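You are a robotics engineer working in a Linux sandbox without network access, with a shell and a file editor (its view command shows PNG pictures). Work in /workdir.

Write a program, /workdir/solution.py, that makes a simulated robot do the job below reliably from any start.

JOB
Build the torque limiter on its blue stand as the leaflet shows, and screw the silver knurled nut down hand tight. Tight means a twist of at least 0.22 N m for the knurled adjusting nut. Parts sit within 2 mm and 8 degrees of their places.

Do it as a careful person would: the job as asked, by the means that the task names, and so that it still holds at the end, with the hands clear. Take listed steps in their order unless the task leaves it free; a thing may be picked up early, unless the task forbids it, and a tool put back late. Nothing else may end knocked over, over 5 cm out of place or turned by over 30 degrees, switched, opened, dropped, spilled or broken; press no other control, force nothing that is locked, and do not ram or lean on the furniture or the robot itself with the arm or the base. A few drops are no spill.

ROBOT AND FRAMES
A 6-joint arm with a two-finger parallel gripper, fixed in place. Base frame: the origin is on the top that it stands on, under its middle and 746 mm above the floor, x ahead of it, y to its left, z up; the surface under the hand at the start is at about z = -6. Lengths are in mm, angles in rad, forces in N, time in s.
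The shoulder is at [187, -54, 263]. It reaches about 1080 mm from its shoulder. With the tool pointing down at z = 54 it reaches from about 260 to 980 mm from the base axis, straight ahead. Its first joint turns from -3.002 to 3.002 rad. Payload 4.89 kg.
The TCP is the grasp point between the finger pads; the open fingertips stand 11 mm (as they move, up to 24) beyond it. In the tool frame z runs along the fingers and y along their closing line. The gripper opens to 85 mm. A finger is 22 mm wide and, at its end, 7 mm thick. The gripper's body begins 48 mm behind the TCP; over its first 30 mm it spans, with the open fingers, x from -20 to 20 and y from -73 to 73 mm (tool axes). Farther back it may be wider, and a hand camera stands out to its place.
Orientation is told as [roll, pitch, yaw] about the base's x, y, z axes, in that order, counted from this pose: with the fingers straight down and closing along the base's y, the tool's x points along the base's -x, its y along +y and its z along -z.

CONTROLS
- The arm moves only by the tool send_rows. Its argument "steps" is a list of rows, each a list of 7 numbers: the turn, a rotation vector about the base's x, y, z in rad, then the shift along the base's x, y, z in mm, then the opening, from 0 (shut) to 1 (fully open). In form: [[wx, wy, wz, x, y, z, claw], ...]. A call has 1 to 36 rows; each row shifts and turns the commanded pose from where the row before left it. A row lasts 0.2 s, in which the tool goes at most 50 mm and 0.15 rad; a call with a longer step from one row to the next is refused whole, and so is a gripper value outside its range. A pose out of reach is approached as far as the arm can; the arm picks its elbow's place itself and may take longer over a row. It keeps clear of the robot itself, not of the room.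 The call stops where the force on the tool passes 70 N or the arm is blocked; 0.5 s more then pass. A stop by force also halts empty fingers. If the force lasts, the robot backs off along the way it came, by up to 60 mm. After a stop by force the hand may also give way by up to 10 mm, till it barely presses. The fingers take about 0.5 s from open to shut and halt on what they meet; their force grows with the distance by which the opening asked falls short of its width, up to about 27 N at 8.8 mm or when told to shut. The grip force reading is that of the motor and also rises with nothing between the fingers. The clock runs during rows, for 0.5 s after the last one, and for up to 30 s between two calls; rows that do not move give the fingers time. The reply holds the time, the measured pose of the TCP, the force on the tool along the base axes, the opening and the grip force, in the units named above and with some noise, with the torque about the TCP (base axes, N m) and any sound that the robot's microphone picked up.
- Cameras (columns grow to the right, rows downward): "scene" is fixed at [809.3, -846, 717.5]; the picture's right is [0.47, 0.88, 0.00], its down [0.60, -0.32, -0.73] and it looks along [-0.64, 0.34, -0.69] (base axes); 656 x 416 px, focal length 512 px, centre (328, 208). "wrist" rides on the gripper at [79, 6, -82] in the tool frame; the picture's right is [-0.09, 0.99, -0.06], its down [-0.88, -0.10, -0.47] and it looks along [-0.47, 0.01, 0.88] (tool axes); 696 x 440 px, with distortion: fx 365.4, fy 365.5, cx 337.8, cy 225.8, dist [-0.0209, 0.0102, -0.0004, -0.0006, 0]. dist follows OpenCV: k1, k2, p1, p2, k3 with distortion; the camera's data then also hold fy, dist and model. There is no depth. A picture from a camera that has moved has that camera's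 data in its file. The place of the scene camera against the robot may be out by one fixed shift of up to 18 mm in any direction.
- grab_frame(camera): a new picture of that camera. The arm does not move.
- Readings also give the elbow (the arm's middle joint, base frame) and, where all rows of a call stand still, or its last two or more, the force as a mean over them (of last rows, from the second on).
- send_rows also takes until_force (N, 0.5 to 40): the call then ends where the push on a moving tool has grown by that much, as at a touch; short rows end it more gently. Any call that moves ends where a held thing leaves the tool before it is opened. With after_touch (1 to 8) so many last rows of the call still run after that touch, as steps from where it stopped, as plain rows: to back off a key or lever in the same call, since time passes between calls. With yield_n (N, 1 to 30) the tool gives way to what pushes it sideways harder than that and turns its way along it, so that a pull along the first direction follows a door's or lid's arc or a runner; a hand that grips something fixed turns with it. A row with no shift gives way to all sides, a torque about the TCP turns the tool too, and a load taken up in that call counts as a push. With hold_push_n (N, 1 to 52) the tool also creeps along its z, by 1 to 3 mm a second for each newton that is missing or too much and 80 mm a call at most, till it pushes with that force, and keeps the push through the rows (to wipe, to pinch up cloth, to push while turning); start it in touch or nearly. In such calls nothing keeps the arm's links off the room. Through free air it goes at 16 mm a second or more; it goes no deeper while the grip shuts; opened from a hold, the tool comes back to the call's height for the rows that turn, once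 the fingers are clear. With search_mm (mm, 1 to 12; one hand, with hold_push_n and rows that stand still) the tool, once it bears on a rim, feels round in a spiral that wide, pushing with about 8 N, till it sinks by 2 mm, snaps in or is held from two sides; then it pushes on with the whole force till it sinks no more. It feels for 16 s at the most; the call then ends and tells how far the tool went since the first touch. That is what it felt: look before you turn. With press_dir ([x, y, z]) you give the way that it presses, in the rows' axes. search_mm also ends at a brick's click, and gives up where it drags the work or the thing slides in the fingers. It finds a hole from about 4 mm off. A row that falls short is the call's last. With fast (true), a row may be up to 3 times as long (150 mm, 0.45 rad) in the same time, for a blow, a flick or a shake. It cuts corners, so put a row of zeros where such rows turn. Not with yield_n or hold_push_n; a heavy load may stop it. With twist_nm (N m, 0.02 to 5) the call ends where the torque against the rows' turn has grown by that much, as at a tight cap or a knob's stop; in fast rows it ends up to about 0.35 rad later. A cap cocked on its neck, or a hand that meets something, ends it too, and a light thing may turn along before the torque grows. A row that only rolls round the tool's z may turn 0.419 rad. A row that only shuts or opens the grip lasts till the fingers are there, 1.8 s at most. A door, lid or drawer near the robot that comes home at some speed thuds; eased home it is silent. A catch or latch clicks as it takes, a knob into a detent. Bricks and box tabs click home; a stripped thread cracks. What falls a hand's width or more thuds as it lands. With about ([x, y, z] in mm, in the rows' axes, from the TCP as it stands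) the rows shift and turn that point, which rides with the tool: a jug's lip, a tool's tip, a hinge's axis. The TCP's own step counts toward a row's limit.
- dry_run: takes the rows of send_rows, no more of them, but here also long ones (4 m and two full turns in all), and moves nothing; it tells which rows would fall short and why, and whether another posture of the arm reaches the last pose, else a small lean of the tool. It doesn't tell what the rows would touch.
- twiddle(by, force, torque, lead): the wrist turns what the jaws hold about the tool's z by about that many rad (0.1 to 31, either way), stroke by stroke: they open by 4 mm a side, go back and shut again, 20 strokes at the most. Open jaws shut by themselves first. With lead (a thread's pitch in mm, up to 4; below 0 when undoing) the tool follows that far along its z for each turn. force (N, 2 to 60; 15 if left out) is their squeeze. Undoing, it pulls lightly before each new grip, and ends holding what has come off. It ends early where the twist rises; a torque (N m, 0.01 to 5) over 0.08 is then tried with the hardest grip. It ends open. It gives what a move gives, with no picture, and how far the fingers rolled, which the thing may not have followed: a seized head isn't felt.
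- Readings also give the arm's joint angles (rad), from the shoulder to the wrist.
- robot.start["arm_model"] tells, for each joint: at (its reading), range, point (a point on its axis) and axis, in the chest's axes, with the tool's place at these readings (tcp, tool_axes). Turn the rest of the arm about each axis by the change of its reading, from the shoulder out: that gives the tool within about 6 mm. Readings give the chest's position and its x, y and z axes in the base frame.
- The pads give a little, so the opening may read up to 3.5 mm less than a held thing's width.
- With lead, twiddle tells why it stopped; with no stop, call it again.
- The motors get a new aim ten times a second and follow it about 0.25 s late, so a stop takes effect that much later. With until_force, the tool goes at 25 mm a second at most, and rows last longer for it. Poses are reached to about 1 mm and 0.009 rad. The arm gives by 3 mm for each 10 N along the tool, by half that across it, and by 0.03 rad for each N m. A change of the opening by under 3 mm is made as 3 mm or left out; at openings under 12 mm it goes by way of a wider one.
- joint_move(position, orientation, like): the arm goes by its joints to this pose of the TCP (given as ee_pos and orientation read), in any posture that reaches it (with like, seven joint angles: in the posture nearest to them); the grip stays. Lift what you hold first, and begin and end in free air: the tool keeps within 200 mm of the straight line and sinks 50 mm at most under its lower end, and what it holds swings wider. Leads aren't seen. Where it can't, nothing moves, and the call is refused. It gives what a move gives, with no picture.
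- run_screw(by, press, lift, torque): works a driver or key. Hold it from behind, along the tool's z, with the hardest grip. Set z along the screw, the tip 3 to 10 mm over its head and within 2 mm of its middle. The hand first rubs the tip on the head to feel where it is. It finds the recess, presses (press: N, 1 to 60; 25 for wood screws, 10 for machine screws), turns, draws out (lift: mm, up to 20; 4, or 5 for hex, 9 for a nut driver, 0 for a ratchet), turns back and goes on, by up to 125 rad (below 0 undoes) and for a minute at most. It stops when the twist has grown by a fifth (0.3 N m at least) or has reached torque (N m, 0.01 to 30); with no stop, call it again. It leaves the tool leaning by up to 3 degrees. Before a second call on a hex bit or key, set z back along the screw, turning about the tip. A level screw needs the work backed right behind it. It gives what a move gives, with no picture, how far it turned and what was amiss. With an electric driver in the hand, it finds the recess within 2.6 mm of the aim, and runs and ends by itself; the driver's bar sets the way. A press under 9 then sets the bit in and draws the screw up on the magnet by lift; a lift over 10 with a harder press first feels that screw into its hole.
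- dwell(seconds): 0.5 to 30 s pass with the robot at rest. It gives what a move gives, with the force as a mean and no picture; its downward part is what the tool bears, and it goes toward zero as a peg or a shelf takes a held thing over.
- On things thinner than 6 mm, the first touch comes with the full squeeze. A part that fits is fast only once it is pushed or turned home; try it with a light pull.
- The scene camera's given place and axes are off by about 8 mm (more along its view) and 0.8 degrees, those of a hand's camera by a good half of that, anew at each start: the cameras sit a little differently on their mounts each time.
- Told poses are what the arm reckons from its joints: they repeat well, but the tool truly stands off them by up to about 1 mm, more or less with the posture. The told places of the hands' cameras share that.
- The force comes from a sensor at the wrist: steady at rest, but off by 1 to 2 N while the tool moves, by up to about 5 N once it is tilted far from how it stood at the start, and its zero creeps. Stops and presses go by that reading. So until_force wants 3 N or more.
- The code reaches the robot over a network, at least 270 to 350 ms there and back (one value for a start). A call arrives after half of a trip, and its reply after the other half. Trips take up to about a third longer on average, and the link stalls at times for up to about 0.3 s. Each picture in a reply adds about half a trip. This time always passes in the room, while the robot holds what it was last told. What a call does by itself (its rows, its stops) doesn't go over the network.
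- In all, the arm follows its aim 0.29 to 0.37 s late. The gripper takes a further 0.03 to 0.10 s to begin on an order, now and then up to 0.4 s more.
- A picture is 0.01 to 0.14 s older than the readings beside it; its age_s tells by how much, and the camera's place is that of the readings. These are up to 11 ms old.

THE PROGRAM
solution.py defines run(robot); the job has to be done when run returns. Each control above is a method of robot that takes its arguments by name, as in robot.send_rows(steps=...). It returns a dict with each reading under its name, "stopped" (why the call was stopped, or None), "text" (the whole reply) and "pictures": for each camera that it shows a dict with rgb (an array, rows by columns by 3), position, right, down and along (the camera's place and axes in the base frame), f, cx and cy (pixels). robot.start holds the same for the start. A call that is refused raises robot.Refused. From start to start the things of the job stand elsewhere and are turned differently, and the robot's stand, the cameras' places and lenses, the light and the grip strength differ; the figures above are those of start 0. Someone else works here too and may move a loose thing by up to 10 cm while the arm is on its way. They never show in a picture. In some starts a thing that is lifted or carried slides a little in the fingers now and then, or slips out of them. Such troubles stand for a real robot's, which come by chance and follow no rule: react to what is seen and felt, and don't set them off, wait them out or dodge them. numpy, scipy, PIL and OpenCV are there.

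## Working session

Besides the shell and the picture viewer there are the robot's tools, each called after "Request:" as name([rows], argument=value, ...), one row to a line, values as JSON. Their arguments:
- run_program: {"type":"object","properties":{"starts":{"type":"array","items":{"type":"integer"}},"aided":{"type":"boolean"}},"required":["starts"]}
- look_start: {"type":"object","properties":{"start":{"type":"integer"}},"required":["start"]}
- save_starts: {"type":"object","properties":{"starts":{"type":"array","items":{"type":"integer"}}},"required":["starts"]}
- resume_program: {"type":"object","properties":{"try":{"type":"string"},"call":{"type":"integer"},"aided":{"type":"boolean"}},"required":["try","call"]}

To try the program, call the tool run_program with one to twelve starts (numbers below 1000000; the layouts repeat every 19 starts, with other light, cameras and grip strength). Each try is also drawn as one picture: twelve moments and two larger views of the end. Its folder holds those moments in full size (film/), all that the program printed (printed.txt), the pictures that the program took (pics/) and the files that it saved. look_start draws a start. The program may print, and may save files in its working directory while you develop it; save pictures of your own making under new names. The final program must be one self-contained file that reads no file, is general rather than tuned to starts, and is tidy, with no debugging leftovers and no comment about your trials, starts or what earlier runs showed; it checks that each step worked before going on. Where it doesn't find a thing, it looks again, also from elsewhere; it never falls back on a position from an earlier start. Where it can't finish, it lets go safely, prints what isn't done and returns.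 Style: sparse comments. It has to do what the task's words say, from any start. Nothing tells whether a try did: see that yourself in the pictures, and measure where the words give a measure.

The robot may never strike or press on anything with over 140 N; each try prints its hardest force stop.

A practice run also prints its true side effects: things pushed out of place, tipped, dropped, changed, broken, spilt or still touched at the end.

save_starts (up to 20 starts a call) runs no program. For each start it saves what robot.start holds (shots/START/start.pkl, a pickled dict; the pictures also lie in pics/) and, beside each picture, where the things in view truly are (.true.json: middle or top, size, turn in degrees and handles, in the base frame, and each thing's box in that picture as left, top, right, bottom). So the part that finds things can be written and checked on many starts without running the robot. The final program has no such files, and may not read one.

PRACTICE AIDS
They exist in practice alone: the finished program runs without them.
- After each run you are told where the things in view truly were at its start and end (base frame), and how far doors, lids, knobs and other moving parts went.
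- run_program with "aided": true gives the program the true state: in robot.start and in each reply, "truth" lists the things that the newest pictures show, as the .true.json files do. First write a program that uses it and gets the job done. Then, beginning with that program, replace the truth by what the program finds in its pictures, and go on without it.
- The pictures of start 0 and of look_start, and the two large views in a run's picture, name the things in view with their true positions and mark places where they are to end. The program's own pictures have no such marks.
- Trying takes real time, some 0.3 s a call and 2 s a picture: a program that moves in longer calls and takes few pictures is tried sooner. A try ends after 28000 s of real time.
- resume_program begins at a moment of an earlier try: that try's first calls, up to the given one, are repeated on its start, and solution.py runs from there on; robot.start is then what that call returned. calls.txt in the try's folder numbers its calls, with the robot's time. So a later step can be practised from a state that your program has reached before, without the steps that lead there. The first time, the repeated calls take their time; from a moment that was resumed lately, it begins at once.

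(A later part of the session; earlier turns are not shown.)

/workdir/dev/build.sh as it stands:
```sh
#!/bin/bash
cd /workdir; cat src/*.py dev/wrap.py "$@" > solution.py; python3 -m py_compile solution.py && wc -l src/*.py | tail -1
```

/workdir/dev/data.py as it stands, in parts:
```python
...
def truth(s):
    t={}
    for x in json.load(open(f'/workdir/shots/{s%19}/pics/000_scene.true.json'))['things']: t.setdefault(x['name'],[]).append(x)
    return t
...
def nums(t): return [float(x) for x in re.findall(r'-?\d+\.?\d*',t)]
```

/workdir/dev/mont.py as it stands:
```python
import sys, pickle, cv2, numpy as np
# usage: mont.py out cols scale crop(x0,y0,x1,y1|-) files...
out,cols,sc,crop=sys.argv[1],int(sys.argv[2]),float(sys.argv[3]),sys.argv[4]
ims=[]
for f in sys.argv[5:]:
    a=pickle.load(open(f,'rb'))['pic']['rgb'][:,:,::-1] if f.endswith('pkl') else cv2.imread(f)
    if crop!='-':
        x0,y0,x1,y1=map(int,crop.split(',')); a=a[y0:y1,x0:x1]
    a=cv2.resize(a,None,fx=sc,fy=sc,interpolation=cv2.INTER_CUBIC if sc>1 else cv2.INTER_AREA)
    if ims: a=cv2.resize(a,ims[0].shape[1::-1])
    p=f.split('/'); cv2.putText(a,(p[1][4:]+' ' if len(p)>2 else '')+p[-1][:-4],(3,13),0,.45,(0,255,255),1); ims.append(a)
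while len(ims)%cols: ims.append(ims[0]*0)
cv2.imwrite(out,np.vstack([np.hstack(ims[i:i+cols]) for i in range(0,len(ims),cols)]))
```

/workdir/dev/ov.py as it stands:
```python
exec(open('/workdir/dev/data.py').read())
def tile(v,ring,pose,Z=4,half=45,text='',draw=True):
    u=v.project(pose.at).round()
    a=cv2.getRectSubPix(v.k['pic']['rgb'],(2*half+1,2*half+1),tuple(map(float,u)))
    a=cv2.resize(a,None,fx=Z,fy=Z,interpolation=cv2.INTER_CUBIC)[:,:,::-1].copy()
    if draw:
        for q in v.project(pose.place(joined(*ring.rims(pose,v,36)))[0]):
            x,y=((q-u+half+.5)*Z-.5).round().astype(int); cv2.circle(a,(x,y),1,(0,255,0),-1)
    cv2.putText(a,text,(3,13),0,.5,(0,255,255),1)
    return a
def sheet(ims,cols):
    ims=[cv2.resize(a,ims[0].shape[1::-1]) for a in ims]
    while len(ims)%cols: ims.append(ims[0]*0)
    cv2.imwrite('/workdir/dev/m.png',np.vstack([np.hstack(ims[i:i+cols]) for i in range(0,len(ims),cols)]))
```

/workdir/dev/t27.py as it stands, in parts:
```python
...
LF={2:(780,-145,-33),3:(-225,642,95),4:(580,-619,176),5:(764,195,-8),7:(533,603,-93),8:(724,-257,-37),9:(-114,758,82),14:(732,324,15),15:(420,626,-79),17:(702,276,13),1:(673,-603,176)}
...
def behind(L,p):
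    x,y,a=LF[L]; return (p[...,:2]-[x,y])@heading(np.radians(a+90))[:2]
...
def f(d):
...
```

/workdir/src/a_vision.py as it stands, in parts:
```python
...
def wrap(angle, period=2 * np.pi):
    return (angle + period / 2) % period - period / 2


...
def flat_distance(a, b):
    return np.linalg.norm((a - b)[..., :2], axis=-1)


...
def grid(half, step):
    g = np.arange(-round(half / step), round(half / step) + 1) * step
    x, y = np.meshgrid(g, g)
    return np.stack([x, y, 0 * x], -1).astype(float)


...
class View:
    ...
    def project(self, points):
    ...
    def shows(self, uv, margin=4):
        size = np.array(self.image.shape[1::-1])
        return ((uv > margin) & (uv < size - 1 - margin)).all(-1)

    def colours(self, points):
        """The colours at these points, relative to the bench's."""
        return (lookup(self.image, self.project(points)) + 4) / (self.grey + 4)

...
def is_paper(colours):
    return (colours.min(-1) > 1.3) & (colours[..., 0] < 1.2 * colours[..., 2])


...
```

View /workdir/runs/038_start239/film.png

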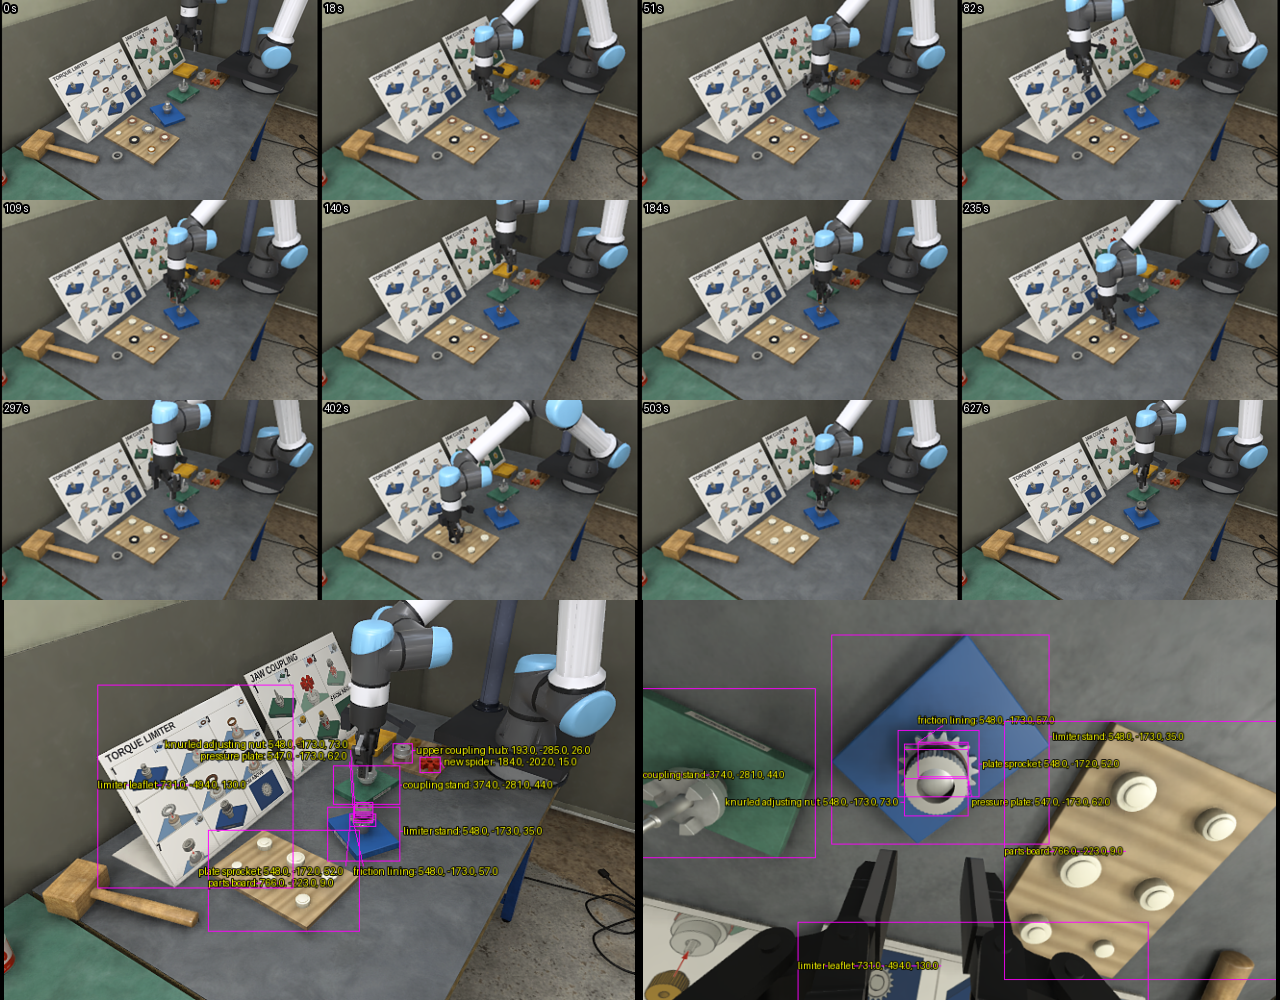

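Request:
run_program(starts=[241,242,243,244,245,246,247,248,249,250,251,252])

```text
start 241: the program ran to its end; ended at 649 s after 257 calls; force stops 0; side effects: none; picture: runs/039_start241/film.png
truly, at the start (base frame, mm): limiter stand middle [542.0, -157.0, 38.0], turned -26.0 degrees; friction lining middle [692.0, -31.0, 24.0], turned 14.0 degrees; bronze centre bush middle [787.0, -6.0, 25.0], turned -163.0 degrees; plate sprocket middle [716.0, -123.0, 25.0], turned -161.0 degrees; friction lining middle [809.0, -101.0, 24.0], turned 7.0 degrees; pressure plate middle [738.0, -221.0, 25.0], turned 52.0 degrees; knurled adjusting nut middle [828.0, 18.0, 17.0], turned 90.0 degrees; coupling stand middle [340.0, -197.0, 44.0], turned -172.0 degrees; parts board middle [763.0, -112.0, 10.0], turned -166.0 degrees; new spider middle [165.0, -158.0, 15.0], turned -168.0 degrees; upper coupling hub middle [181.0, -235.0, 24.0], turned -168.0 degrees
truly, at the end (base frame, mm): limiter stand middle [541.0, -157.0, 38.0], turned -26.0 degrees; friction lining middle [541.0, -156.0, 63.0], turned 1.0 degrees; plate sprocket middle [541.0, -157.0, 57.0], turned 174.0 degrees; pressure plate middle [541.0, -157.0, 68.0], turned -27.0 degrees; knurled adjusting nut middle [541.0, -157.0, 80.0], turned 42.0 degrees; coupling stand middle [340.0, -197.0, 44.0], turned -172.0 degrees; parts board middle [763.0, -113.0, 10.0], turned -166.0 degrees; limiter leaflet middle [721.0, -401.0, 134.0], turned -169.0 degrees; upper coupling hub middle [181.0, -235.0, 24.0], turned -168.0 degrees; new spider middle [165.0, -158.0, 15.0], turned -168.0 degrees
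The torque limiter is built and its nut is tight.

start 242: the program ran to its end; ended at 652 s after 255 calls; force stops 0; side effects: none; picture: runs/039_start242/film.png
truly, at the start (base frame, mm): limiter stand middle [878.0, 127.0, 32.0], turned -79.0 degrees; friction lining middle [711.0, -132.0, 18.0], turned -11.0 degrees; bronze centre bush middle [617.0, -132.0, 19.0], turned -177.0 degrees; plate sprocket middle [712.0, -38.0, 19.0], turned 2.0 degrees; friction lining middle [618.0, -38.0, 18.0], turned 11.0 degrees; pressure plate middle [711.0, 55.0, 19.0], turned 57.0 degrees; knurled adjusting nut middle [551.0, 54.0, 3.0], turned -17.0 degrees; parts board middle [665.0, -38.0, 5.0], turned 0.0 degrees; wooden mallet middle [407.0, 162.0, 23.0], turned 81.0 degrees; limiter leaflet middle [732.0, 324.0, 115.0], turned 15.0 degrees
truly, at the end (base frame, mm): limiter stand middle [878.0, 127.0, 32.0], turned -79.0 degrees; plate sprocket middle [877.0, 126.0, 50.0], turned 1.0 degrees; friction lining middle [878.0, 126.0, 56.0], turned 23.0 degrees; pressure plate middle [878.0, 126.0, 61.0], turned 100.0 degrees; knurled adjusting nut middle [878.0, 127.0, 72.0], turned 83.0 degrees; coupling stand middle [1054.0, 83.0, 42.0], turned 7.0 degrees; limiter leaflet middle [732.0, 324.0, 115.0], turned 15.0 degrees; parts board middle [665.0, -38.0, 5.0], turned 0.0 degrees; upper coupling hub middle [1228.0, 121.0, 22.0], turned 9.0 degrees; coupling leaflet middle [1149.0, 400.0, 115.0], turned 9.0 degrees; scrap tray middle [1256.0, 247.0, 3.0], turned 9.0 degrees
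The torque limiter is built and its nut is tight.

start 243: the program ran to its end; ended at 587 s after 246 calls; force stops 0; side effects: none; picture: runs/039_start243/film.png
truly, at the start (base frame, mm): limiter stand middle [206.0, 429.0, 33.0], turned 31.0 degrees; friction lining middle [60.0, 544.0, 20.0], turned 125.0 degrees; bronze centre bush middle [36.0, 631.0, 21.0], turned 118.0 degrees; plate sprocket middle [146.0, 567.0, 21.0], turned 84.0 degrees; friction lining middle [234.0, 587.0, 20.0], turned -69.0 degrees; pressure plate middle [123.0, 654.0, 21.0], turned 154.0 degrees; knurled adjusting nut middle [74.0, 738.0, 2.0], turned 22.0 degrees; parts board middle [135.0, 610.0, 7.0], turned -75.0 degrees
truly, at the end (base frame, mm): limiter stand middle [205.0, 428.0, 33.0], turned 31.0 degrees; friction lining middle [206.0, 428.0, 56.0], turned 105.0 degrees; plate sprocket middle [206.0, 429.0, 51.0], turned 70.0 degrees; pressure plate middle [206.0, 428.0, 61.0], turned -149.0 degrees; knurled adjusting nut middle [205.0, 428.0, 72.0], turned -15.0 degrees; coupling stand middle [254.0, 270.0, 42.0], turned -65.0 degrees; parts board middle [134.0, 610.0, 7.0], turned -75.0 degrees; limiter leaflet middle [420.0, 626.0, 129.0], turned -79.0 degrees; upper coupling hub middle [265.0, 73.0, 25.0], turned -78.0 degrees; new spider middle [177.0, 54.0, 15.0], turned -78.0 degrees; coupling leaflet middle [541.0, 165.0, 129.0], turned -78.0 degrees
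The torque limiter is built and its nut is tight.

start 244: the program ran to its end; ended at 620 s after 255 calls; force stops 0; side effects: none; picture: runs/039_start244/film.png
truly, at the start (base frame, mm): limiter stand middle [767.0, -417.0, 39.0], turned 70.0 degrees; friction lining middle [546.0, -378.0, 25.0], turned -28.0 degrees; bronze centre bush middle [485.0, -307.0, 26.0], turned -59.0 degrees; plate sprocket middle [619.0, -316.0, 26.0], turned -45.0 degrees; friction lining middle [690.0, -251.0, 25.0], turned 115.0 degrees; pressure plate middle [558.0, -244.0, 26.0], turned -7.0 degrees; knurled adjusting nut middle [481.0, -384.0, 16.0], turned -173.0 degrees; parts board middle [588.0, -280.0, 12.0], turned -49.0 degrees; limiter leaflet middle [828.0, -113.0, 135.0], turned -43.0 degrees; wooden mallet middle [577.0, 67.0, 30.0], turned 65.0 degrees; lid middle [492.0, 253.0, 151.0], turned -39.0 degrees
truly, at the end (base frame, mm): limiter stand middle [767.0, -416.0, 39.0], turned 70.0 degrees; plate sprocket middle [767.0, -417.0, 58.0], turned -50.0 degrees; friction lining middle [767.0, -417.0, 63.0], turned 106.0 degrees; pressure plate middle [766.0, -417.0, 68.0], turned 69.0 degrees; knurled adjusting nut middle [767.0, -416.0, 80.0], turned -179.0 degrees; coupling stand middle [895.0, -560.0, 45.0], turned -39.0 degrees; parts board middle [588.0, -280.0, 12.0], turned -49.0 degrees; limiter leaflet middle [828.0, -113.0, 135.0], turned -43.0 degrees; coupling leaflet middle [1172.0, -434.0, 135.0], turned -43.0 degrees; parts board middle [1003.0, -732.0, 8.0], turned -43.0 degrees
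The torque limiter is built and its nut is tight.

start 245: the program ran to its end; ended at 631 s after 259 calls; force stops 0; side effects: none; picture: runs/039_start245/film.png
truly, at the start (base frame, mm): limiter stand middle [909.0, 52.0, 32.0], turned -142.0 degrees; friction lining middle [714.0, -95.0, 20.0], turned 178.0 degrees; bronze centre bush middle [630.0, -102.0, 21.0], turned 8.0 degrees; plate sprocket middle [706.0, -10.0, 21.0], turned -170.0 degrees; friction lining middle [698.0, 71.0, 20.0], turned -173.0 degrees; pressure plate middle [623.0, -18.0, 21.0], turned -132.0 degrees; knurled adjusting nut middle [708.0, -173.0, 3.0], turned -111.0 degrees; limiter leaflet middle [702.0, 276.0, 126.0], turned 13.0 degrees; parts board middle [664.0, -14.0, 8.0], turned 5.0 degrees; coupling stand middle [1096.0, 78.0, 45.0], turned 14.0 degrees; wooden mallet middle [428.0, 157.0, 27.0], turned 117.0 degrees
truly, at the end (base frame, mm): limiter stand middle [909.0, 52.0, 32.0], turned -142.0 degrees; plate sprocket middle [909.0, 52.0, 48.0], turned 178.0 degrees; friction lining middle [909.0, 51.0, 53.0], turned -177.0 degrees; pressure plate middle [909.0, 51.0, 58.0], turned -142.0 degrees; knurled adjusting nut middle [909.0, 52.0, 68.0], turned 122.0 degrees; coupling stand middle [1096.0, 78.0, 45.0], turned 14.0 degrees; parts board middle [664.0, -14.0, 8.0], turned 6.0 degrees; limiter leaflet middle [702.0, 276.0, 126.0], turned 13.0 degrees; upper coupling hub middle [1249.0, 116.0, 27.0], turned 14.0 degrees; new spider middle [1271.0, 30.0, 17.0], turned 14.0 degrees; coupling leaflet middle [1147.0, 388.0, 126.0], turned 14.0 degrees; parts board middle [1306.0, 84.0, 6.0], turned 14.0 degrees; scrap tray middle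 [1266.0, 244.0, 9.0], turned 14.0 degrees
The torque limiter is built and its nut is tight.

start 246: the program ran to its end; ended at 636 s after 257 calls; force stops 0; side effects: none; picture: runs/039_start246/film.png
truly, at the start (base frame, mm): limiter stand middle [69.0, 882.0, 36.0], turned 18.0 degrees; friction lining middle [186.0, 674.0, 23.0], turned -88.0 degrees; bronze centre bush middle [185.0, 584.0, 23.0], turned -73.0 degrees; plate sprocket middle [97.0, 676.0, 24.0], turned 71.0 degrees; friction lining middle [94.0, 585.0, 23.0], turned -83.0 degrees; pressure plate middle [8.0, 677.0, 24.0], turned 125.0 degrees; knurled adjusting nut middle [271.0, 663.0, 5.0], turned -63.0 degrees; lid middle [-160.0, 222.0, 138.0], turned 107.0 degrees; wooden mallet middle [-57.0, 377.0, 26.0], turned -172.0 degrees; bench oil can middle [-160.0, 222.0, 71.0], turned 107.0 degrees; limiter leaflet middle [-183.0, 699.0, 129.0], turned 95.0 degrees; parts board middle [96.0, 630.0, 10.0], turned 89.0 degrees
truly, at the end (base frame, mm): limiter stand middle [69.0, 881.0, 36.0], turned 18.0 degrees; plate sprocket middle [69.0, 882.0, 53.0], turned 78.0 degrees; friction lining middle [69.0, 881.0, 58.0], turned -80.0 degrees; pressure plate middle [69.0, 881.0, 63.0], turned -162.0 degrees; knurled adjusting nut middle [69.0, 881.0, 74.0], turned -21.0 degrees; coupling stand middle [76.0, 1059.0, 45.0], turned 94.0 degrees; parts board middle [96.0, 631.0, 10.0], turned 89.0 degrees; limiter leaflet middle [-183.0, 699.0, 129.0], turned 95.0 degrees; upper coupling hub middle [66.0, 1218.0, 26.0], turned 94.0 degrees; new spider middle [151.0, 1225.0, 17.0], turned 94.0 degrees; coupling leaflet middle [-221.0, 1162.0, 129.0], turned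 94.0 degrees; parts board middle [105.0, 1267.0, 7.0], turned 94.0 degrees; scrap tray middle [-59.0, 1254.0, 8.0], turned 94.0 degrees
The torque limiter is built and its nut is tight.

start 247: the program ran to its end; ended at 759 s after 304 calls; force stops 0; side effects: none; picture: runs/039_start247/film.png
truly, at the start (base frame, mm): limiter stand middle [174.0, -526.0, 34.0], turned -176.0 degrees; friction lining middle [406.0, -602.0, 20.0], turned -40.0 degrees; bronze centre bush middle [471.0, -666.0, 21.0], turned -32.0 degrees; plate sprocket middle [343.0, -666.0, 21.0], turned -45.0 degrees; friction lining middle [406.0, -730.0, 20.0], turned 155.0 degrees; pressure plate middle [279.0, -733.0, 21.0], turned -32.0 degrees; knurled adjusting nut middle [110.0, -666.0, 2.0], turned 91.0 degrees; coupling stand middle [24.0, -415.0, 43.0], turned 138.0 degrees; coupling leaflet middle [-284.0, -528.0, 128.0], turned 139.0 degrees; upper coupling hub middle [-92.0, -307.0, 24.0], turned 138.0 degrees; limiter leaflet middle [82.0, -859.0, 128.0], turned 137.0 degrees; scrap tray middle [-208.0, -366.0, 7.0], turned 138.0 degrees; new spider middle [-34.0, -243.0, 14.0], turned 138.0 degrees; parts board middle [-97.0, -244.0, 4.0], turned 138.0 degrees
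truly, at the end (base frame, mm): limiter stand middle [174.0, -526.0, 34.0], turned -176.0 degrees; friction lining middle [174.0, -527.0, 56.0], turned 77.0 degrees; plate sprocket middle [174.0, -527.0, 51.0], turned -56.0 degrees; pressure plate middle [173.0, -526.0, 61.0], turned 5.0 degrees; knurled adjusting nut middle [174.0, -526.0, 72.0], turned 119.0 degrees; coupling stand middle [24.0, -415.0, 43.0], turned 138.0 degrees; parts board middle [372.0, -700.0, 7.0], turned 135.0 degrees; upper coupling hub middle [-92.0, -307.0, 24.0], turned 138.0 degrees; limiter leaflet middle [44.0, -875.0, 128.0], turned 138.0 degrees; new spider middle [-34.0, -243.0, 14.0], turned 138.0 degrees; parts board middle [-97.0, -244.0, 4.0], turned 138.0 degrees
The lining has to be taken again: stopped in row 3: the held thing left the tool; the commanded pose is now the measured one
The lining has to be taken again: it isn't between the fingers
The lining has to be taken again: it isn't between the fingers
The torque limiter is built and its nut is tight.

start 248: the program ran to its end; ended at 628 s after 235 calls; force stops 0; side effects: none; picture: runs/039_start248/film.png
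truly, at the start (base frame, mm): limiter stand middle [548.0, -229.0, 38.0], turned -133.0 degrees; friction lining middle [724.0, -195.0, 24.0], turned -15.0 degrees; bronze centre bush middle [820.0, -188.0, 25.0], turned -4.0 degrees; plate sprocket middle [731.0, -291.0, 25.0], turned -177.0 degrees; friction lining middle [826.0, -283.0, 24.0], turned 25.0 degrees; pressure plate middle [739.0, -388.0, 25.0], turned 53.0 degrees; knurled adjusting nut middle [863.0, -425.0, 18.0], turned 145.0 degrees; parts board middle [779.0, -288.0, 11.0], turned -176.0 degrees
truly, at the end (base frame, mm): limiter stand middle [548.0, -229.0, 38.0], turned -133.0 degrees; plate sprocket middle [548.0, -229.0, 57.0], turned 168.0 degrees; friction lining middle [548.0, -229.0, 62.0], turned 22.0 degrees; pressure plate middle [548.0, -229.0, 68.0], turned 47.0 degrees; knurled adjusting nut middle [548.0, -229.0, 79.0], turned -111.0 degrees; coupling stand middle [388.0, -332.0, 47.0], turned 136.0 degrees; parts board middle [779.0, -288.0, 11.0], turned -176.0 degrees; new spider middle [200.0, -217.0, 18.0], turned 176.0 degrees; upper coupling hub middle [193.0, -307.0, 25.0], turned 176.0 degrees; limiter leaflet middle [673.0, -603.0, 136.0], turned 176.0 degrees; parts board middle [149.0, -258.0, 7.0], turned 176.0 degrees
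The torque limiter is built and its nut is tight.

start 249: the program ran to its end; ended at 650 s after 268 calls; force stops 0; side effects: none; picture: runs/039_start249/film.png
truly, at the start (base frame, mm): limiter stand middle [722.0, -441.0, 34.0], turned 37.0 degrees; friction lining middle [633.0, -296.0, 20.0], turned 173.0 degrees; bronze centre bush middle [451.0, -394.0, 21.0], turned 136.0 degrees; plate sprocket middle [580.0, -370.0, 22.0], turned -19.0 degrees; friction lining middle [505.0, -317.0, 20.0], turned 128.0 degrees; pressure plate middle [529.0, -448.0, 22.0], turned -29.0 degrees; knurled adjusting nut middle [502.0, -515.0, 2.0], turned -49.0 degrees; parts board middle [543.0, -344.0, 8.0], turned -35.0 degrees
truly, at the end (base frame, mm): limiter stand middle [722.0, -441.0, 34.0], turned 37.0 degrees; friction lining middle [722.0, -441.0, 58.0], turned 166.0 degrees; plate sprocket middle [722.0, -442.0, 52.0], turned -23.0 degrees; pressure plate middle [722.0, -442.0, 63.0], turned 37.0 degrees; knurled adjusting nut middle [722.0, -441.0, 74.0], turned -56.0 degrees; parts board middle [542.0, -344.0, 8.0], turned -35.0 degrees; coupling stand middle [869.0, -598.0, 43.0], turned 6.0 degrees; limiter leaflet middle [780.0, -145.0, 132.0], turned -33.0 degrees; upper coupling hub middle [1049.0, -665.0, 22.0], turned -33.0 degrees
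The sprocket has to be taken again: stopped in row 3: the held thing left the tool; the commanded pose is now the measured one
The torque limiter is built and its nut is tight.

start 250: the program ran to its end; ended at 604 s after 254 calls; force stops 0; side effects: none; picture: runs/039_start250/film.png
truly, at the start (base frame, mm): limiter stand middle [113.0, 828.0, 38.0], turned -129.0 degrees; friction lining middle [-41.0, 611.0, 24.0], turned 89.0 degrees; bronze centre bush middle [148.0, 520.0, 24.0], turned -91.0 degrees; plate sprocket middle [51.0, 612.0, 25.0], turned -113.0 degrees; friction lining middle [53.0, 517.0, 24.0], turned -107.0 degrees; pressure plate middle [147.0, 614.0, 25.0], turned 125.0 degrees; knurled adjusting nut middle [232.0, 578.0, 5.0], turned -161.0 degrees; wooden mallet middle [-117.0, 364.0, 26.0], turned -175.0 degrees; lid middle [-192.0, 146.0, 143.0], turned 137.0 degrees; limiter leaflet middle [-225.0, 642.0, 122.0], turned 95.0 degrees; parts board middle [53.0, 565.0, 10.0], turned 91.0 degrees; bench oil can middle [-192.0, 146.0, 74.0], turned 137.0 degrees
truly, at the end (base frame, mm): limiter stand middle [113.0, 827.0, 38.0], turned -129.0 degrees; plate sprocket middle [113.0, 827.0, 56.0], turned -129.0 degrees; friction lining middle [113.0, 827.0, 61.0], turned -111.0 degrees; pressure plate middle [113.0, 827.0, 66.0], turned 50.0 degrees; knurled adjusting nut middle [113.0, 827.0, 78.0], turned 23.0 degrees; coupling stand middle [-10.0, 1004.0, 46.0], turned 66.0 degrees; parts board middle [53.0, 565.0, 10.0], turned 91.0 degrees; limiter leaflet middle [-225.0, 642.0, 122.0], turned 95.0 degrees
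The torque limiter is built and its nut is tight.

start 251: the program ran to its end; ended at 710 s after 292 calls; force stops 0; side effects: none; picture: runs/039_start251/film.png
truly, at the start (base frame, mm): limiter stand middle [434.0, -263.0, 42.0], turned -99.0 degrees; friction lining middle [665.0, -261.0, 28.0], turned -165.0 degrees; bronze centre bush middle [761.0, -270.0, 29.0], turned 158.0 degrees; plate sprocket middle [656.0, -355.0, 29.0], turned -25.0 degrees; friction lining middle [644.0, -452.0, 28.0], turned 0.0 degrees; pressure plate middle [751.0, -365.0, 29.0], turned -144.0 degrees; knurled adjusting nut middle [773.0, -492.0, 21.0], turned -150.0 degrees; coupling stand middle [255.0, -346.0, 50.0], turned -172.0 degrees; parts board middle [703.0, -361.0, 14.0], turned 174.0 degrees; limiter leaflet middle [580.0, -619.0, 126.0], turned 176.0 degrees
truly, at the end (base frame, mm): limiter stand middle [434.0, -262.0, 42.0], turned -99.0 degrees; friction lining middle [434.0, -263.0, 66.0], turned -177.0 degrees; plate sprocket middle [435.0, -263.0, 61.0], turned -39.0 degrees; pressure plate middle [434.0, -262.0, 71.0], turned -99.0 degrees; knurled adjusting nut middle [434.0, -262.0, 83.0], turned 174.0 degrees; coupling stand middle [255.0, -346.0, 50.0], turned -172.0 degrees; parts board middle [703.0, -360.0, 14.0], turned 174.0 degrees; limiter leaflet middle [580.0, -619.0, 126.0], turned 176.0 degrees; upper coupling hub middle [56.0, -281.0, 29.0], turned 174.0 degrees
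The sprocket has to be taken again: stopped in row 5: the held thing left the tool; the commanded pose is now the measured one
The plate has to be taken again: stopped in row 7: the held thing left the tool; the commanded pose is now the measured one
The torque limiter is built and its nut is tight.

start 252: the program ran to its end; ended at 608 s after 242 calls; force stops 0; side effects: none; picture: runs/039_start252/film.png
truly, at the start (base frame, mm): limiter stand middle [871.0, -79.0, 33.0], turned -160.0 degrees; friction lining middle [710.0, 31.0, 20.0], turned 179.0 degrees; bronze centre bush middle [619.0, -135.0, 21.0], turned -164.0 degrees; plate sprocket middle [708.0, -55.0, 21.0], turned 167.0 degrees; friction lining middle [623.0, -51.0, 20.0], turned -170.0 degrees; pressure plate middle [703.0, -139.0, 21.0], turned 21.0 degrees; knurled adjusting nut middle [893.0, -190.0, 3.0], turned -145.0 degrees; limiter leaflet middle [764.0, 195.0, 120.0], turned -8.0 degrees; wooden mallet middle [466.0, 164.0, 24.0], turned 78.0 degrees; parts board middle [665.0, -53.0, 9.0], turned -3.0 degrees; lid middle [211.0, 236.0, 153.0], turned 39.0 degrees; bench oil can middle [211.0, 236.0, 79.0], turned 39.0 degrees
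truly, at the end (base frame, mm): limiter stand middle [870.0, -79.0, 33.0], turned -160.0 degrees; plate sprocket middle [870.0, -78.0, 49.0], turned 160.0 degrees; friction lining middle [870.0, -79.0, 54.0], turned -169.0 degrees; pressure plate middle [870.0, -79.0, 58.0], turned 21.0 degrees; knurled adjusting nut middle [870.0, -79.0, 69.0], turned 41.0 degrees; coupling stand middle [1071.0, -107.0, 47.0], turned -17.0 degrees; parts board middle [665.0, -53.0, 9.0], turned -3.0 degrees; limiter leaflet middle [764.0, 195.0, 120.0], turned -8.0 degrees
The torque limiter is built and its nut is tight.
```

View /workdir/runs/039_start247/film.png

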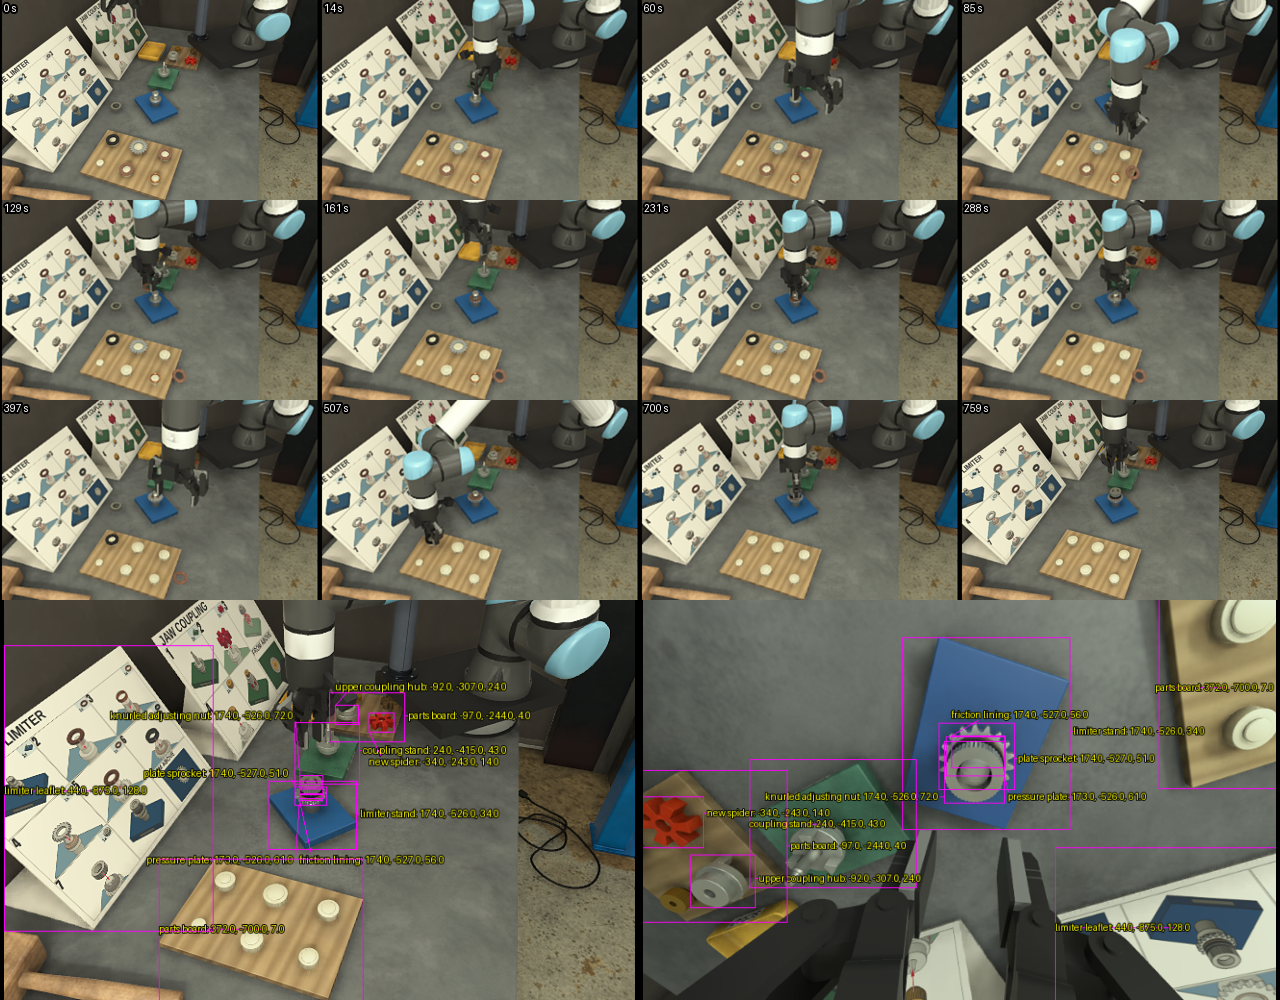

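```bash
cd /workdir && cp solution.py final_v2.py; ls runs/039_start247/film; head -12 runs/039_start247/calls.txt | cut -c1-260; wc -l runs/039_start247/calls.txt
```

```text
00_0s.png
01_14s.png
02_60s.png
03_85s.png
04_129s.png
05_161s.png
06_231s.png
07_288s.png
08_397s.png
09_507s.png
10_700s.png
11_759s.png
1 0.2 s grab_frame
2 0.7 s grab_frame
3 1.2 s grab_frame
4 3.1 s send_rows
5 6.3 s send_rows
6 6.6 s grab_frame
7 9.9 s send_rows
8 10.2 s grab_frame
9 14.4 s send_rows
10 14.7 s grab_frame
11 18.9 s send_rows
12 19.2 s grab_frame
304 runs/039_start247/calls.txt
```

```bash
cd /workdir && dev/build.sh; ls runs/039_start247/pics/*wrist.png | tail -14 | xargs -n1 basename | tr '\n' ' '; python3 dev/mont.py dev/m.png 4 0.46 - $(ls runs/039_start247/pics/*wrist.png | tail -12); cat dev/t27.py | head -30
```

```text
 1205 total
258_wrist.png 262_wrist.png 264_wrist.png 276_wrist.png 278_wrist.png 299_wrist.png 303_wrist.png 305_wrist.png 310_wrist.png 313_wrist.png 318_wrist.png 320_wrist.png 330_wrist.png 332_wrist.png exec(open('/workdir/dev/ov.py').read())
from multiprocessing import Pool
LF={2:(780,-145,-33),3:(-225,642,95),4:(580,-619,176),5:(764,195,-8),7:(533,603,-93),8:(724,-257,-37),9:(-114,758,82),14:(732,324,15),15:(420,626,-79),17:(702,276,13),1:(673,-603,176)}
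for f in glob.glob('/workdir/shots/*/pics/*.true.json'):
    for t in json.load(open(f))['things']:
        if t['name']=='limiter leaflet': LF[int(f.split('/')[3])%19]=(*t['centre'][:2],t['yaw'])
def behind(L,p):
    x,y,a=LF[L]; return (p[...,:2]-[x,y])@heading(np.radians(a+90))[:2]
def calls(d):
    for l in open(d+'/log.txt'):
        if l.startswith('< nearest_leaflet'):
            a,b=l.split(']',1); yield [int(x) for x in nums(a)], np.array(nums(b.split('=')[0]))
DIRS=[d for p in ('016','021','023','032') for d in sorted(glob.glob(f'/workdir/runs/{p}_*'))]
def f(d):
    L=int(d.split('start')[1])%19; out=[]; seen=set()
    for ns,point in calls(d):
        points=point+grid(300,4)
        for n in ns:
            if n in seen: continue
            seen.add(n); v=pk(d,n); c=v.colours(points); white=((c.min(-1)>1.25)&(c[...,0]<1.2*c[...,2])).astype(np.uint8)
            for cl in (cv2.MORPH_CLOSE,cv2.MORPH_OPEN): white=cv2.morphologyEx(white,cl,np.ones((3,3)))
            k,lab,st,_=cv2.connectedComponentsWithStats(white)
            for i in range(1,k):
                if st[i,4]>300: out.append((int(d.split('start')[1]),n,st[i,4],np.median(c.min(-1)[lab==i]),np.median(behind(L,points[lab==i])),behind(L,points[lab==i]).min()))
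    return out
if __name__=='__main__':
    cv2.setNumThreads(1); print(len(LF))
    with Pool(2) as p: R=np.array(sum(p.map(f,DIRS),[]))
    true=R[:,4]>-130
    for name,m in (('true',true),('false',~true)):
```

Request:
run_program(starts=[247])

```text
start 247: the program ran to its end; ended at 640 s after 262 calls; force stops 0; side effects: none; picture: runs/040_start247/film.png
truly, at the start (base frame, mm): limiter stand middle [174.0, -526.0, 34.0], turned -176.0 degrees; friction lining middle [406.0, -602.0, 20.0], turned -40.0 degrees; bronze centre bush middle [471.0, -666.0, 21.0], turned -32.0 degrees; plate sprocket middle [343.0, -666.0, 21.0], turned -45.0 degrees; friction lining middle [406.0, -730.0, 20.0], turned 155.0 degrees; pressure plate middle [279.0, -733.0, 21.0], turned -32.0 degrees; knurled adjusting nut middle [110.0, -666.0, 2.0], turned 91.0 degrees; coupling stand middle [24.0, -415.0, 43.0], turned 138.0 degrees; coupling leaflet middle [-284.0, -528.0, 128.0], turned 139.0 degrees; upper coupling hub middle [-92.0, -307.0, 24.0], turned 138.0 degrees; limiter leaflet middle [82.0, -859.0, 128.0], turned 137.0 degrees; scrap tray middle [-208.0, -366.0, 7.0], turned 138.0 degrees; new spider middle [-34.0, -243.0, 14.0], turned 138.0 degrees; parts board middle [-97.0, -244.0, 4.0], turned 138.0 degrees
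truly, at the end (base frame, mm): limiter stand middle [174.0, -526.0, 34.0], turned -176.0 degrees; friction lining middle [174.0, -526.0, 56.0], turned -70.0 degrees; plate sprocket middle [174.0, -527.0, 51.0], turned -55.0 degrees; pressure plate middle [174.0, -526.0, 61.0], turned 5.0 degrees; knurled adjusting nut middle [174.0, -526.0, 72.0], turned 119.0 degrees; coupling stand middle [24.0, -415.0, 43.0], turned 138.0 degrees; parts board middle [375.0, -698.0, 7.0], turned 135.0 degrees; limiter leaflet middle [43.0, -875.0, 128.0], turned 138.0 degrees; upper coupling hub middle [-92.0, -307.0, 24.0], turned 138.0 degrees; new spider middle [-34.0, -243.0, 14.0], turned 138.0 degrees; parts board middle [-97.0, -244.0, 4.0], turned 138.0 degrees
The torque limiter is built and its nut is tight.
```

View /workdir/dev/m.png

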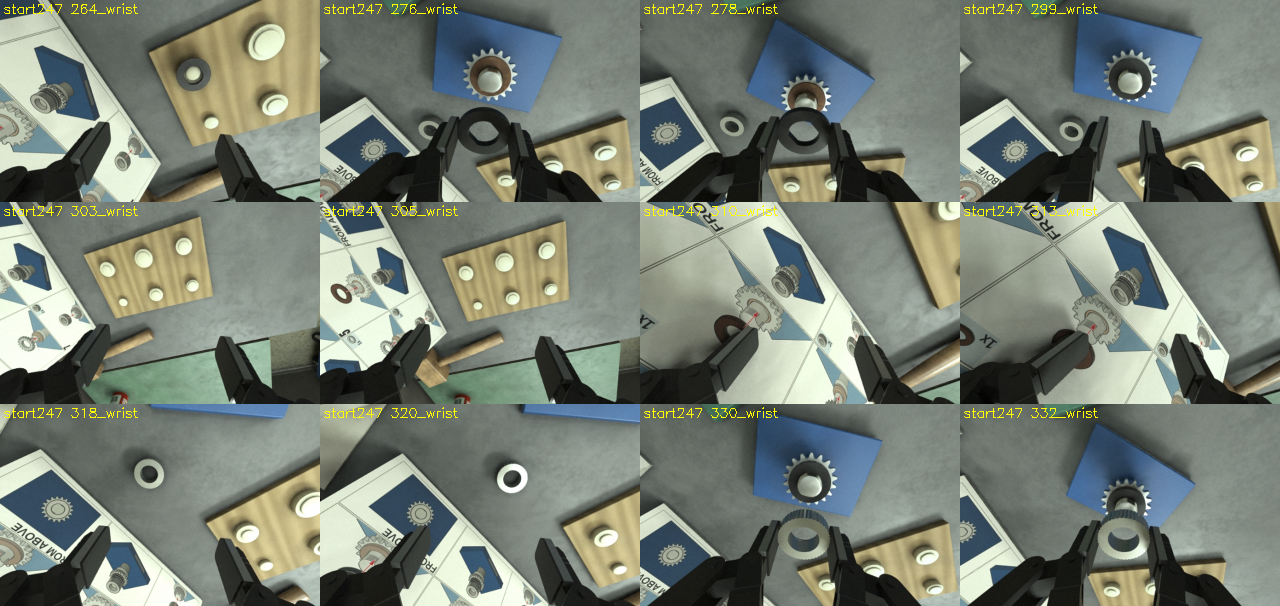

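```bash
cd /workdir && cp final_v2.py solution.py; awk '/^> add  nut/{p=1} p' runs/040_start247/log.txt | head -48 | cut -c1-200
```

```text
> add  nut 70.00 #212
> pick  nut #212
> find  nut #212
     . 213 send [  0.    0.  139.2] t 440.9 [178.5, -554.6, 269.0] [-0.002, 0.004, -1.356] F [-0.3, 0.1, -1.1] [0.0, -0.06, -0.01] o 85.0  
     . 214 send [ 219.6 -100.7    0. ] t 443.5 [398.9, -655.1, 269.2] [0.005, 0.0, -1.156] F [-0.7, 0.3, -0.6] [-0.04, -0.09, 0.0] o 85.0  
     . 216 send [-82.5 -36.6  -0. ] t 445.9 [315.6, -692.6, 269.2] [-0.002, 0.0, -1.148] F [-0.3, 0.2, -0.4] [-0.02, -0.05, 0.01] o 85.0  
< fit_flat_ring [V40, V41] nut = [0.32, P([ 342.5 -663.    34.4] y3.9 l[0. 0.])]
< fit_flat_ring [V40, V41] nut = [0.00, P([ 477.3 -668.7   10.2] y2.4 l[0. 0.])]
< fit_flat_ring [V40, V41] nut = [0.36, P([ 412.9 -603.7   10.2] y9.0 l[0. 0.])]
< fit_flat_ring [V40, V41] nut = [0.44, P([ 413.7 -735.8   10.2] y7.5 l[0. 0.])]
< fit_flat_ring [V40, V41] nut = [0.32, P([ 280.7 -738.2   10.2] y-0.5 l[0. 0.])]
< fit_flat_ring [V40, V41] nut = [0.00, P([ 343.7 -797.3   10.2] y-3.6 l[0. 0.])]
< fit_flat_ring [V40, V41] nut = [0.50, P([ 108.6 -832.6   34.4] y0.0 l[0. 0.])]
< fit_flat_ring [V41, V40] nut = [0.48, P([  157.4 -1086.3    10.2] y-0.0 l[0. 0.])]
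< fit_flat_ring [V41, V40] nut = [0.48, P([ 110.4 -667.3   10.2] y-0.1 l[0. 0.])]
< fit_flat_ring [V41, V40] nut = [0.45, P([ 413.9 -735.5   10.2] y-0.2 l[0. 0.])]
< fit_flat_ring [V41, V40] nut = [0.37, P([ 412.8 -603.7   10.2] y-3.8 l[0. 0.])]
< fit_flat_ring [V41, V40] nut = [0.31, P([ 283.  -734.4   10.2] y0.0 l[0. 0.])]
< fit_flat_ring [V41, V40] nut = [0.00, P([ 477.3 -668.7   10.2] y3.1 l[0. 0.])]
< fit_flat_ring [V41, V40] nut = [0.32, P([ 342.5 -662.9   34.4] y3.8 l[0. 0.])]
> inspect  nut P([ 108.6 -832.6   34.4] y0.0 l[0. 0.]) False [V40, V41] 0 #217
< nearest_leaflet [V40, V41, V1] [ 108.58 -832.62   -5.88] = [ 132.58 -816.62   -5.88]
     . 218 send [0. 0. 0.] t 451.6 [315.8, -692.4, 269.3] [0.002, 0.0, -1.15] F [-0.4, 0.6, -0.5] [-0.08, -0.05, 0.01] o 85.0  
     . 219 send [-177.7 -164.1   -0.1] u10 t 462.2 [138.2, -855.7, 268.4] [-0.001, 0.003, -1.513] F [0.3, 0.2, -0.2] [-0.04, 0.05, 0.02] o 85.0  
     . 220 send [   0.     0.  -139.2] u10 t 469.0 [138.6, -855.6, 130.6] [-0.005, 0.002, -1.513] F [0.7, 0.5, 1.6] [-0.02, -0.04, 0.02] o 86.1  
     . 221 send [0. 0. 0.] t 470.4 [138.1, -855.4, 130.3] [-0.003, 0.002, -1.513] F [0.8, 0.4, 0.7] [-0.02, -0.03, 0.02] o 85.8  
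     . 223 send [-59.9  -3.8  -0.1] t 472.4 [83.8, -861.3, 140.0] [-0.028, -0.016, -1.51] F [13.7, 2.2, 17.6] [-0.26, 1.09, 0.06] o 83.6  
< fit_flat_ring [V42, V43] plate = [0.33, P([ 101.8 -847.7    0.2] y-42.7 l[0. 0.])]
< fit_leaning_ring [V42, V43] plate = [0.22, P([ 111.6 -835.1   28.5] y11.1 l[-66.   59.5])]
< fit_lying_ring [V42, V43] plate = [0.33, P([ 101.8 -847.7    0.2] y-42.7 l[0. 0.])]
< fit_flat_ring [V42, V43] nut = [0.30, P([ 103.  -844.9   10.2] y-0.0 l[0. 0.])]
< fit_leaning_ring [V42, V43] nut = [0.14, P([ 111.8 -838.4   25.2] y-1.1 l[-56.4  70.2])]
< fit_lying_ring [V42, V43] nut = [0.30, P([ 103.  -844.9   10.2] y-0.0 l[0. 0.])]
< fit_flat_ring [V42, V43] nut = [0.26, P([ 108.1 -839.8   22.3] y0.0 l[0. 0.])]
< fit_leaning_ring [V42, V43] nut = [0.11, P([ 113. -830.   35.] y-4.8 l[-51.8  74.1])]
< fit_lying_ring [V42, V43] nut = [0.26, P([ 108.1 -839.8   22.3] y0.0 l[0. 0.])]
> inspect  nut P([ 110.4 -667.3   10.2] y-0.1 l[0. 0.]) False [V40, V41] 0 #224
< nearest_leaflet [V40, V41, V1] [ 110.37 -667.35   -5.88] = [  74.37 -731.35   -5.88]
     . 225 send [  0.    0.  129.1] t 481.7 [78.3, -859.5, 258.6] [0.002, -0.003, -1.513] F [-0.2, 0.1, -0.7] [-0.02, -0.05, 0.01] o 85.0  
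     . 226 send [ 61.4 176.4  10.5] u10 t 490.2 [139.9, -683.1, 269.0] [-0.005, 0.0, -1.496] F [-0.3, -0.3, -0.5] [0.04, -0.07, 0.01] o 85.0  
     . 227 send [   0.     0.  -139.2] u10 t 496.7 [140.1, -682.7, 130.3] [-0.005, 0.0, -1.496] F [-0.2, -0.5, -0.5] [0.05, -0.03, 0.03] o 85.0  
     . 228 send [0. 0. 0.] t 498.1 [139.9, -682.8, 130.6] [-0.005, 0.0, -1.496] F [-0.2, 0.1, -0.7] [-0.04, -0.03, 0.03] o 85.0  
     . 230 send [-59.9  -4.6  -0.2] t 500.2 [79.7, -688.0, 130.5] [-0.002, 0.0, -1.496] F [-0.3, -0.5, -0.8] [0.06, -0.04, 0.01] o 85.0  
< fit_flat_ring [V44, V45] plate = [0.00, P([ 110.5 -665.4   12.3] y65.8 l[0. 0.])]
< fit_leaning_ring [V44, V45] plate = [0.00, P([ 110.8 -666.3   10.2] y74.7 l[0.8 1.7])]
< fit_lying_ring [V44, V45] plate = [0.00, P([ 110.5 -665.4   12.3] y65.8 l[0. 0.])]
< fit_flat_ring [V44, V45] nut = [1.00, P([ 110.7 -666.2   10.2] y-0.0 l[0. 0.])]
< fit_lying_ring [V44, V45] nut = [1.00, P([ 110.7 -666.2   10.2] y-0.0 l[0. 0.])]
```

```bash
cd /workdir && cat > dev/t35.py <<'E'
__name__='x'; exec(open('/workdir/dev/t27.py').read())
def hull_leaflet(views, point):
    points = point + grid(300, 4)
    covered, shown = np.zeros((2, *points.shape[:2]), bool)
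    for view in views:
        white = is_paper(view.colours(points)).astype(np.uint8)
        for cleaning in (cv2.MORPH_CLOSE, cv2.MORPH_OPEN):
            white = cv2.morphologyEx(white, cleaning, np.ones((3, 3)))
        sheets = np.zeros_like(white)
        for patch in cv2.findContours(white, cv2.RETR_EXTERNAL, cv2.CHAIN_APPROX_SIMPLE)[0]:
            if cv2.contourArea(patch) > 300:
                cv2.fillConvexPoly(sheets, cv2.convexHull(patch), 1)
        covered |= (sheets > 0) & ~shown
        shown |= view.shows(view.project(points), 30)
    paper = points[covered]
    return paper[np.linalg.norm(paper - point, axis=1).argmin()] if len(paper) else None
rows=[]
for d in sorted(glob.glob('/workdir/runs/0[1-4]*_*')):
    if int(d.split('/')[-1][:3])<16 or not glob.glob(d+'/*_measure_stand.pkl'): continue
    s=int(d.split('start')[1]); T=truth(s); L=open(d+'/log.txt').read().split('\n')
    st=np.array(T['limiter stand'][0]['centre']); bd=np.mean([x['centre'] for n in ('lining','bush','sprocket','plate') for x in T.get(NAMES[n],[])],0)
    for i,l in enumerate(L):
        m=re.match(r'> inspect  (\w+) P\(\[(.*?)\].*\) (True|False) \[V(\d+), V(\d+)\]',l)
        if not m: continue
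        p=np.array(nums(m[2])); ok=False
        for k in L[i+1:]:
            if k.startswith('< inspect'): ok=True
            if k.startswith(('< inspect','> ')): break
        vs=[pk(d,n) for n in (m[4],m[5],1)]; place=np.r_[p[:2],vs[0].k['stand'][0][2]]
        a,b=(f(vs,place) for f in (nearest_leaflet,hull_leaflet))
        dist=lambda q: 999 if q is None else flat_distance(q,place)
        ang=lambda q: 0 if q is None else abs(np.degrees(wrap(np.arctan2(*(q-place)[1::-1])-np.radians(LF[s%19][2]+90))))
        rows.append((d.split('/')[-1],m[1],m[3]=='True',ok,min(flat_distance(p,st),flat_distance(p,bd)),behind(s%19,p),dist(a),dist(b),ang(a),ang(b),p))
pickle.dump(rows,open('/workdir/dev/insp.pkl','wb'))
import collections
print(collections.Counter((r[1],r[2],r[3]) for r in rows))
for r in rows:
    if r[4]>240 or r[5]>-140 or min(r[6:8])<45: print(*r[:4],'far %.0f behind %.0f old %.0f hull %.0f ang %.0f %.0f'%r[4:10],r[10][:2].round())
near=[r for r in rows if r[3] and r[5]>-220]; print(len(near),[np.percentile([r[k] for r in near],[50,90,97,100]) for k in (8,9)])
E
time python3 dev/t35.py
```

```text
Counter({('nut', True, True): 145, ('lining', True, True): 142, ('bush', True, True): 82, ('bush', False, False): 74, ('plate', True, True): 69, ('sprocket', True, True): 64, ('nut', False, True): 24, ('bush', False, True): 14, ('nut', False, False): 5, ('bush', True, False): 4, ('sprocket', False, True): 4, ('sprocket', True, False): 4, ('lining', False, True): 3, ('plate', False, True): 3})
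016_start135 nut True True far 251 behind -559 old 142 hull 140 ang 179 178 [ 456. -601.]
021_start137 nut True True far 173 behind -138 old 68 hull 63 ang 4 14 [ 774. -494.]
023_start167 plate True True far 134 behind -127 old 38 hull 34 ang 21 10 [314. 510.]
024_start174 bush False False far 391 behind -348 old 314 hull 999 ang 26 0 [  74. 1217.]
024_start174 bush False False far 344 behind -365 old 999 hull 999 ang 0 0 [  95. 1172.]
024_start174 bush True False far 358 behind -351 old 999 hull 999 ang 0 0 [  80. 1185.]
024_start174 nut False True far 296 behind -563 old 203 hull 203 ang 131 131 [354. 485.]
024_start176 bush False False far 384 behind -179 old 120 hull 120 ang 8 8 [1255.  -54.]
024_start176 bush False False far 402 behind -103 old 44 hull 44 ang 3 8 [1260.   21.]
024_start176 bush False False far 388 behind -352 old 999 hull 999 ang 0 0 [1229. -226.]
024_start177 bush False False far 358 behind -260 old 254 hull 252 ang 7 8 [ 884. -909.]
024_start177 bush False False far 338 behind -374 old 999 hull 999 ang 0 0 [ 779. -965.]
024_start177 bush False False far 166 behind -132 old 43 hull 43 ang 5 5 [ 555. -413.]
024_start177 bush True True far 198 behind -118 old 28 hull 28 ang 1 1 [ 515. -354.]
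024_start178 bush True True far 294 behind -132 old 82 hull 81 ang 58 54 [416. 891.]
024_start178 bush True True far 293 behind -139 old 84 hull 84 ang 56 56 [409. 895.]
024_start184 nut False False far 202 behind -72 old 12 hull 0 ang 169 79 [ 572. -356.]
032_start198 nut False False far 336 behind 46 old 4 hull 0 ang 37 53 [ 885. -320.]
037_start220 bush False False far 572 behind -16 old 61 hull 31 ang 75 33 [  97. -556.]
040_start247 nut False False far 313 behind -37 old 29 hull 0 ang 167 133 [ 109. -833.]
119 [array([ 6.13, 29.89, 51.8 , 57.95]), array([ 5.93, 29.2 , 51.8 , 55.57])]
real	1m15.745s
user	1m6.358s
sys	0m2.543s
```

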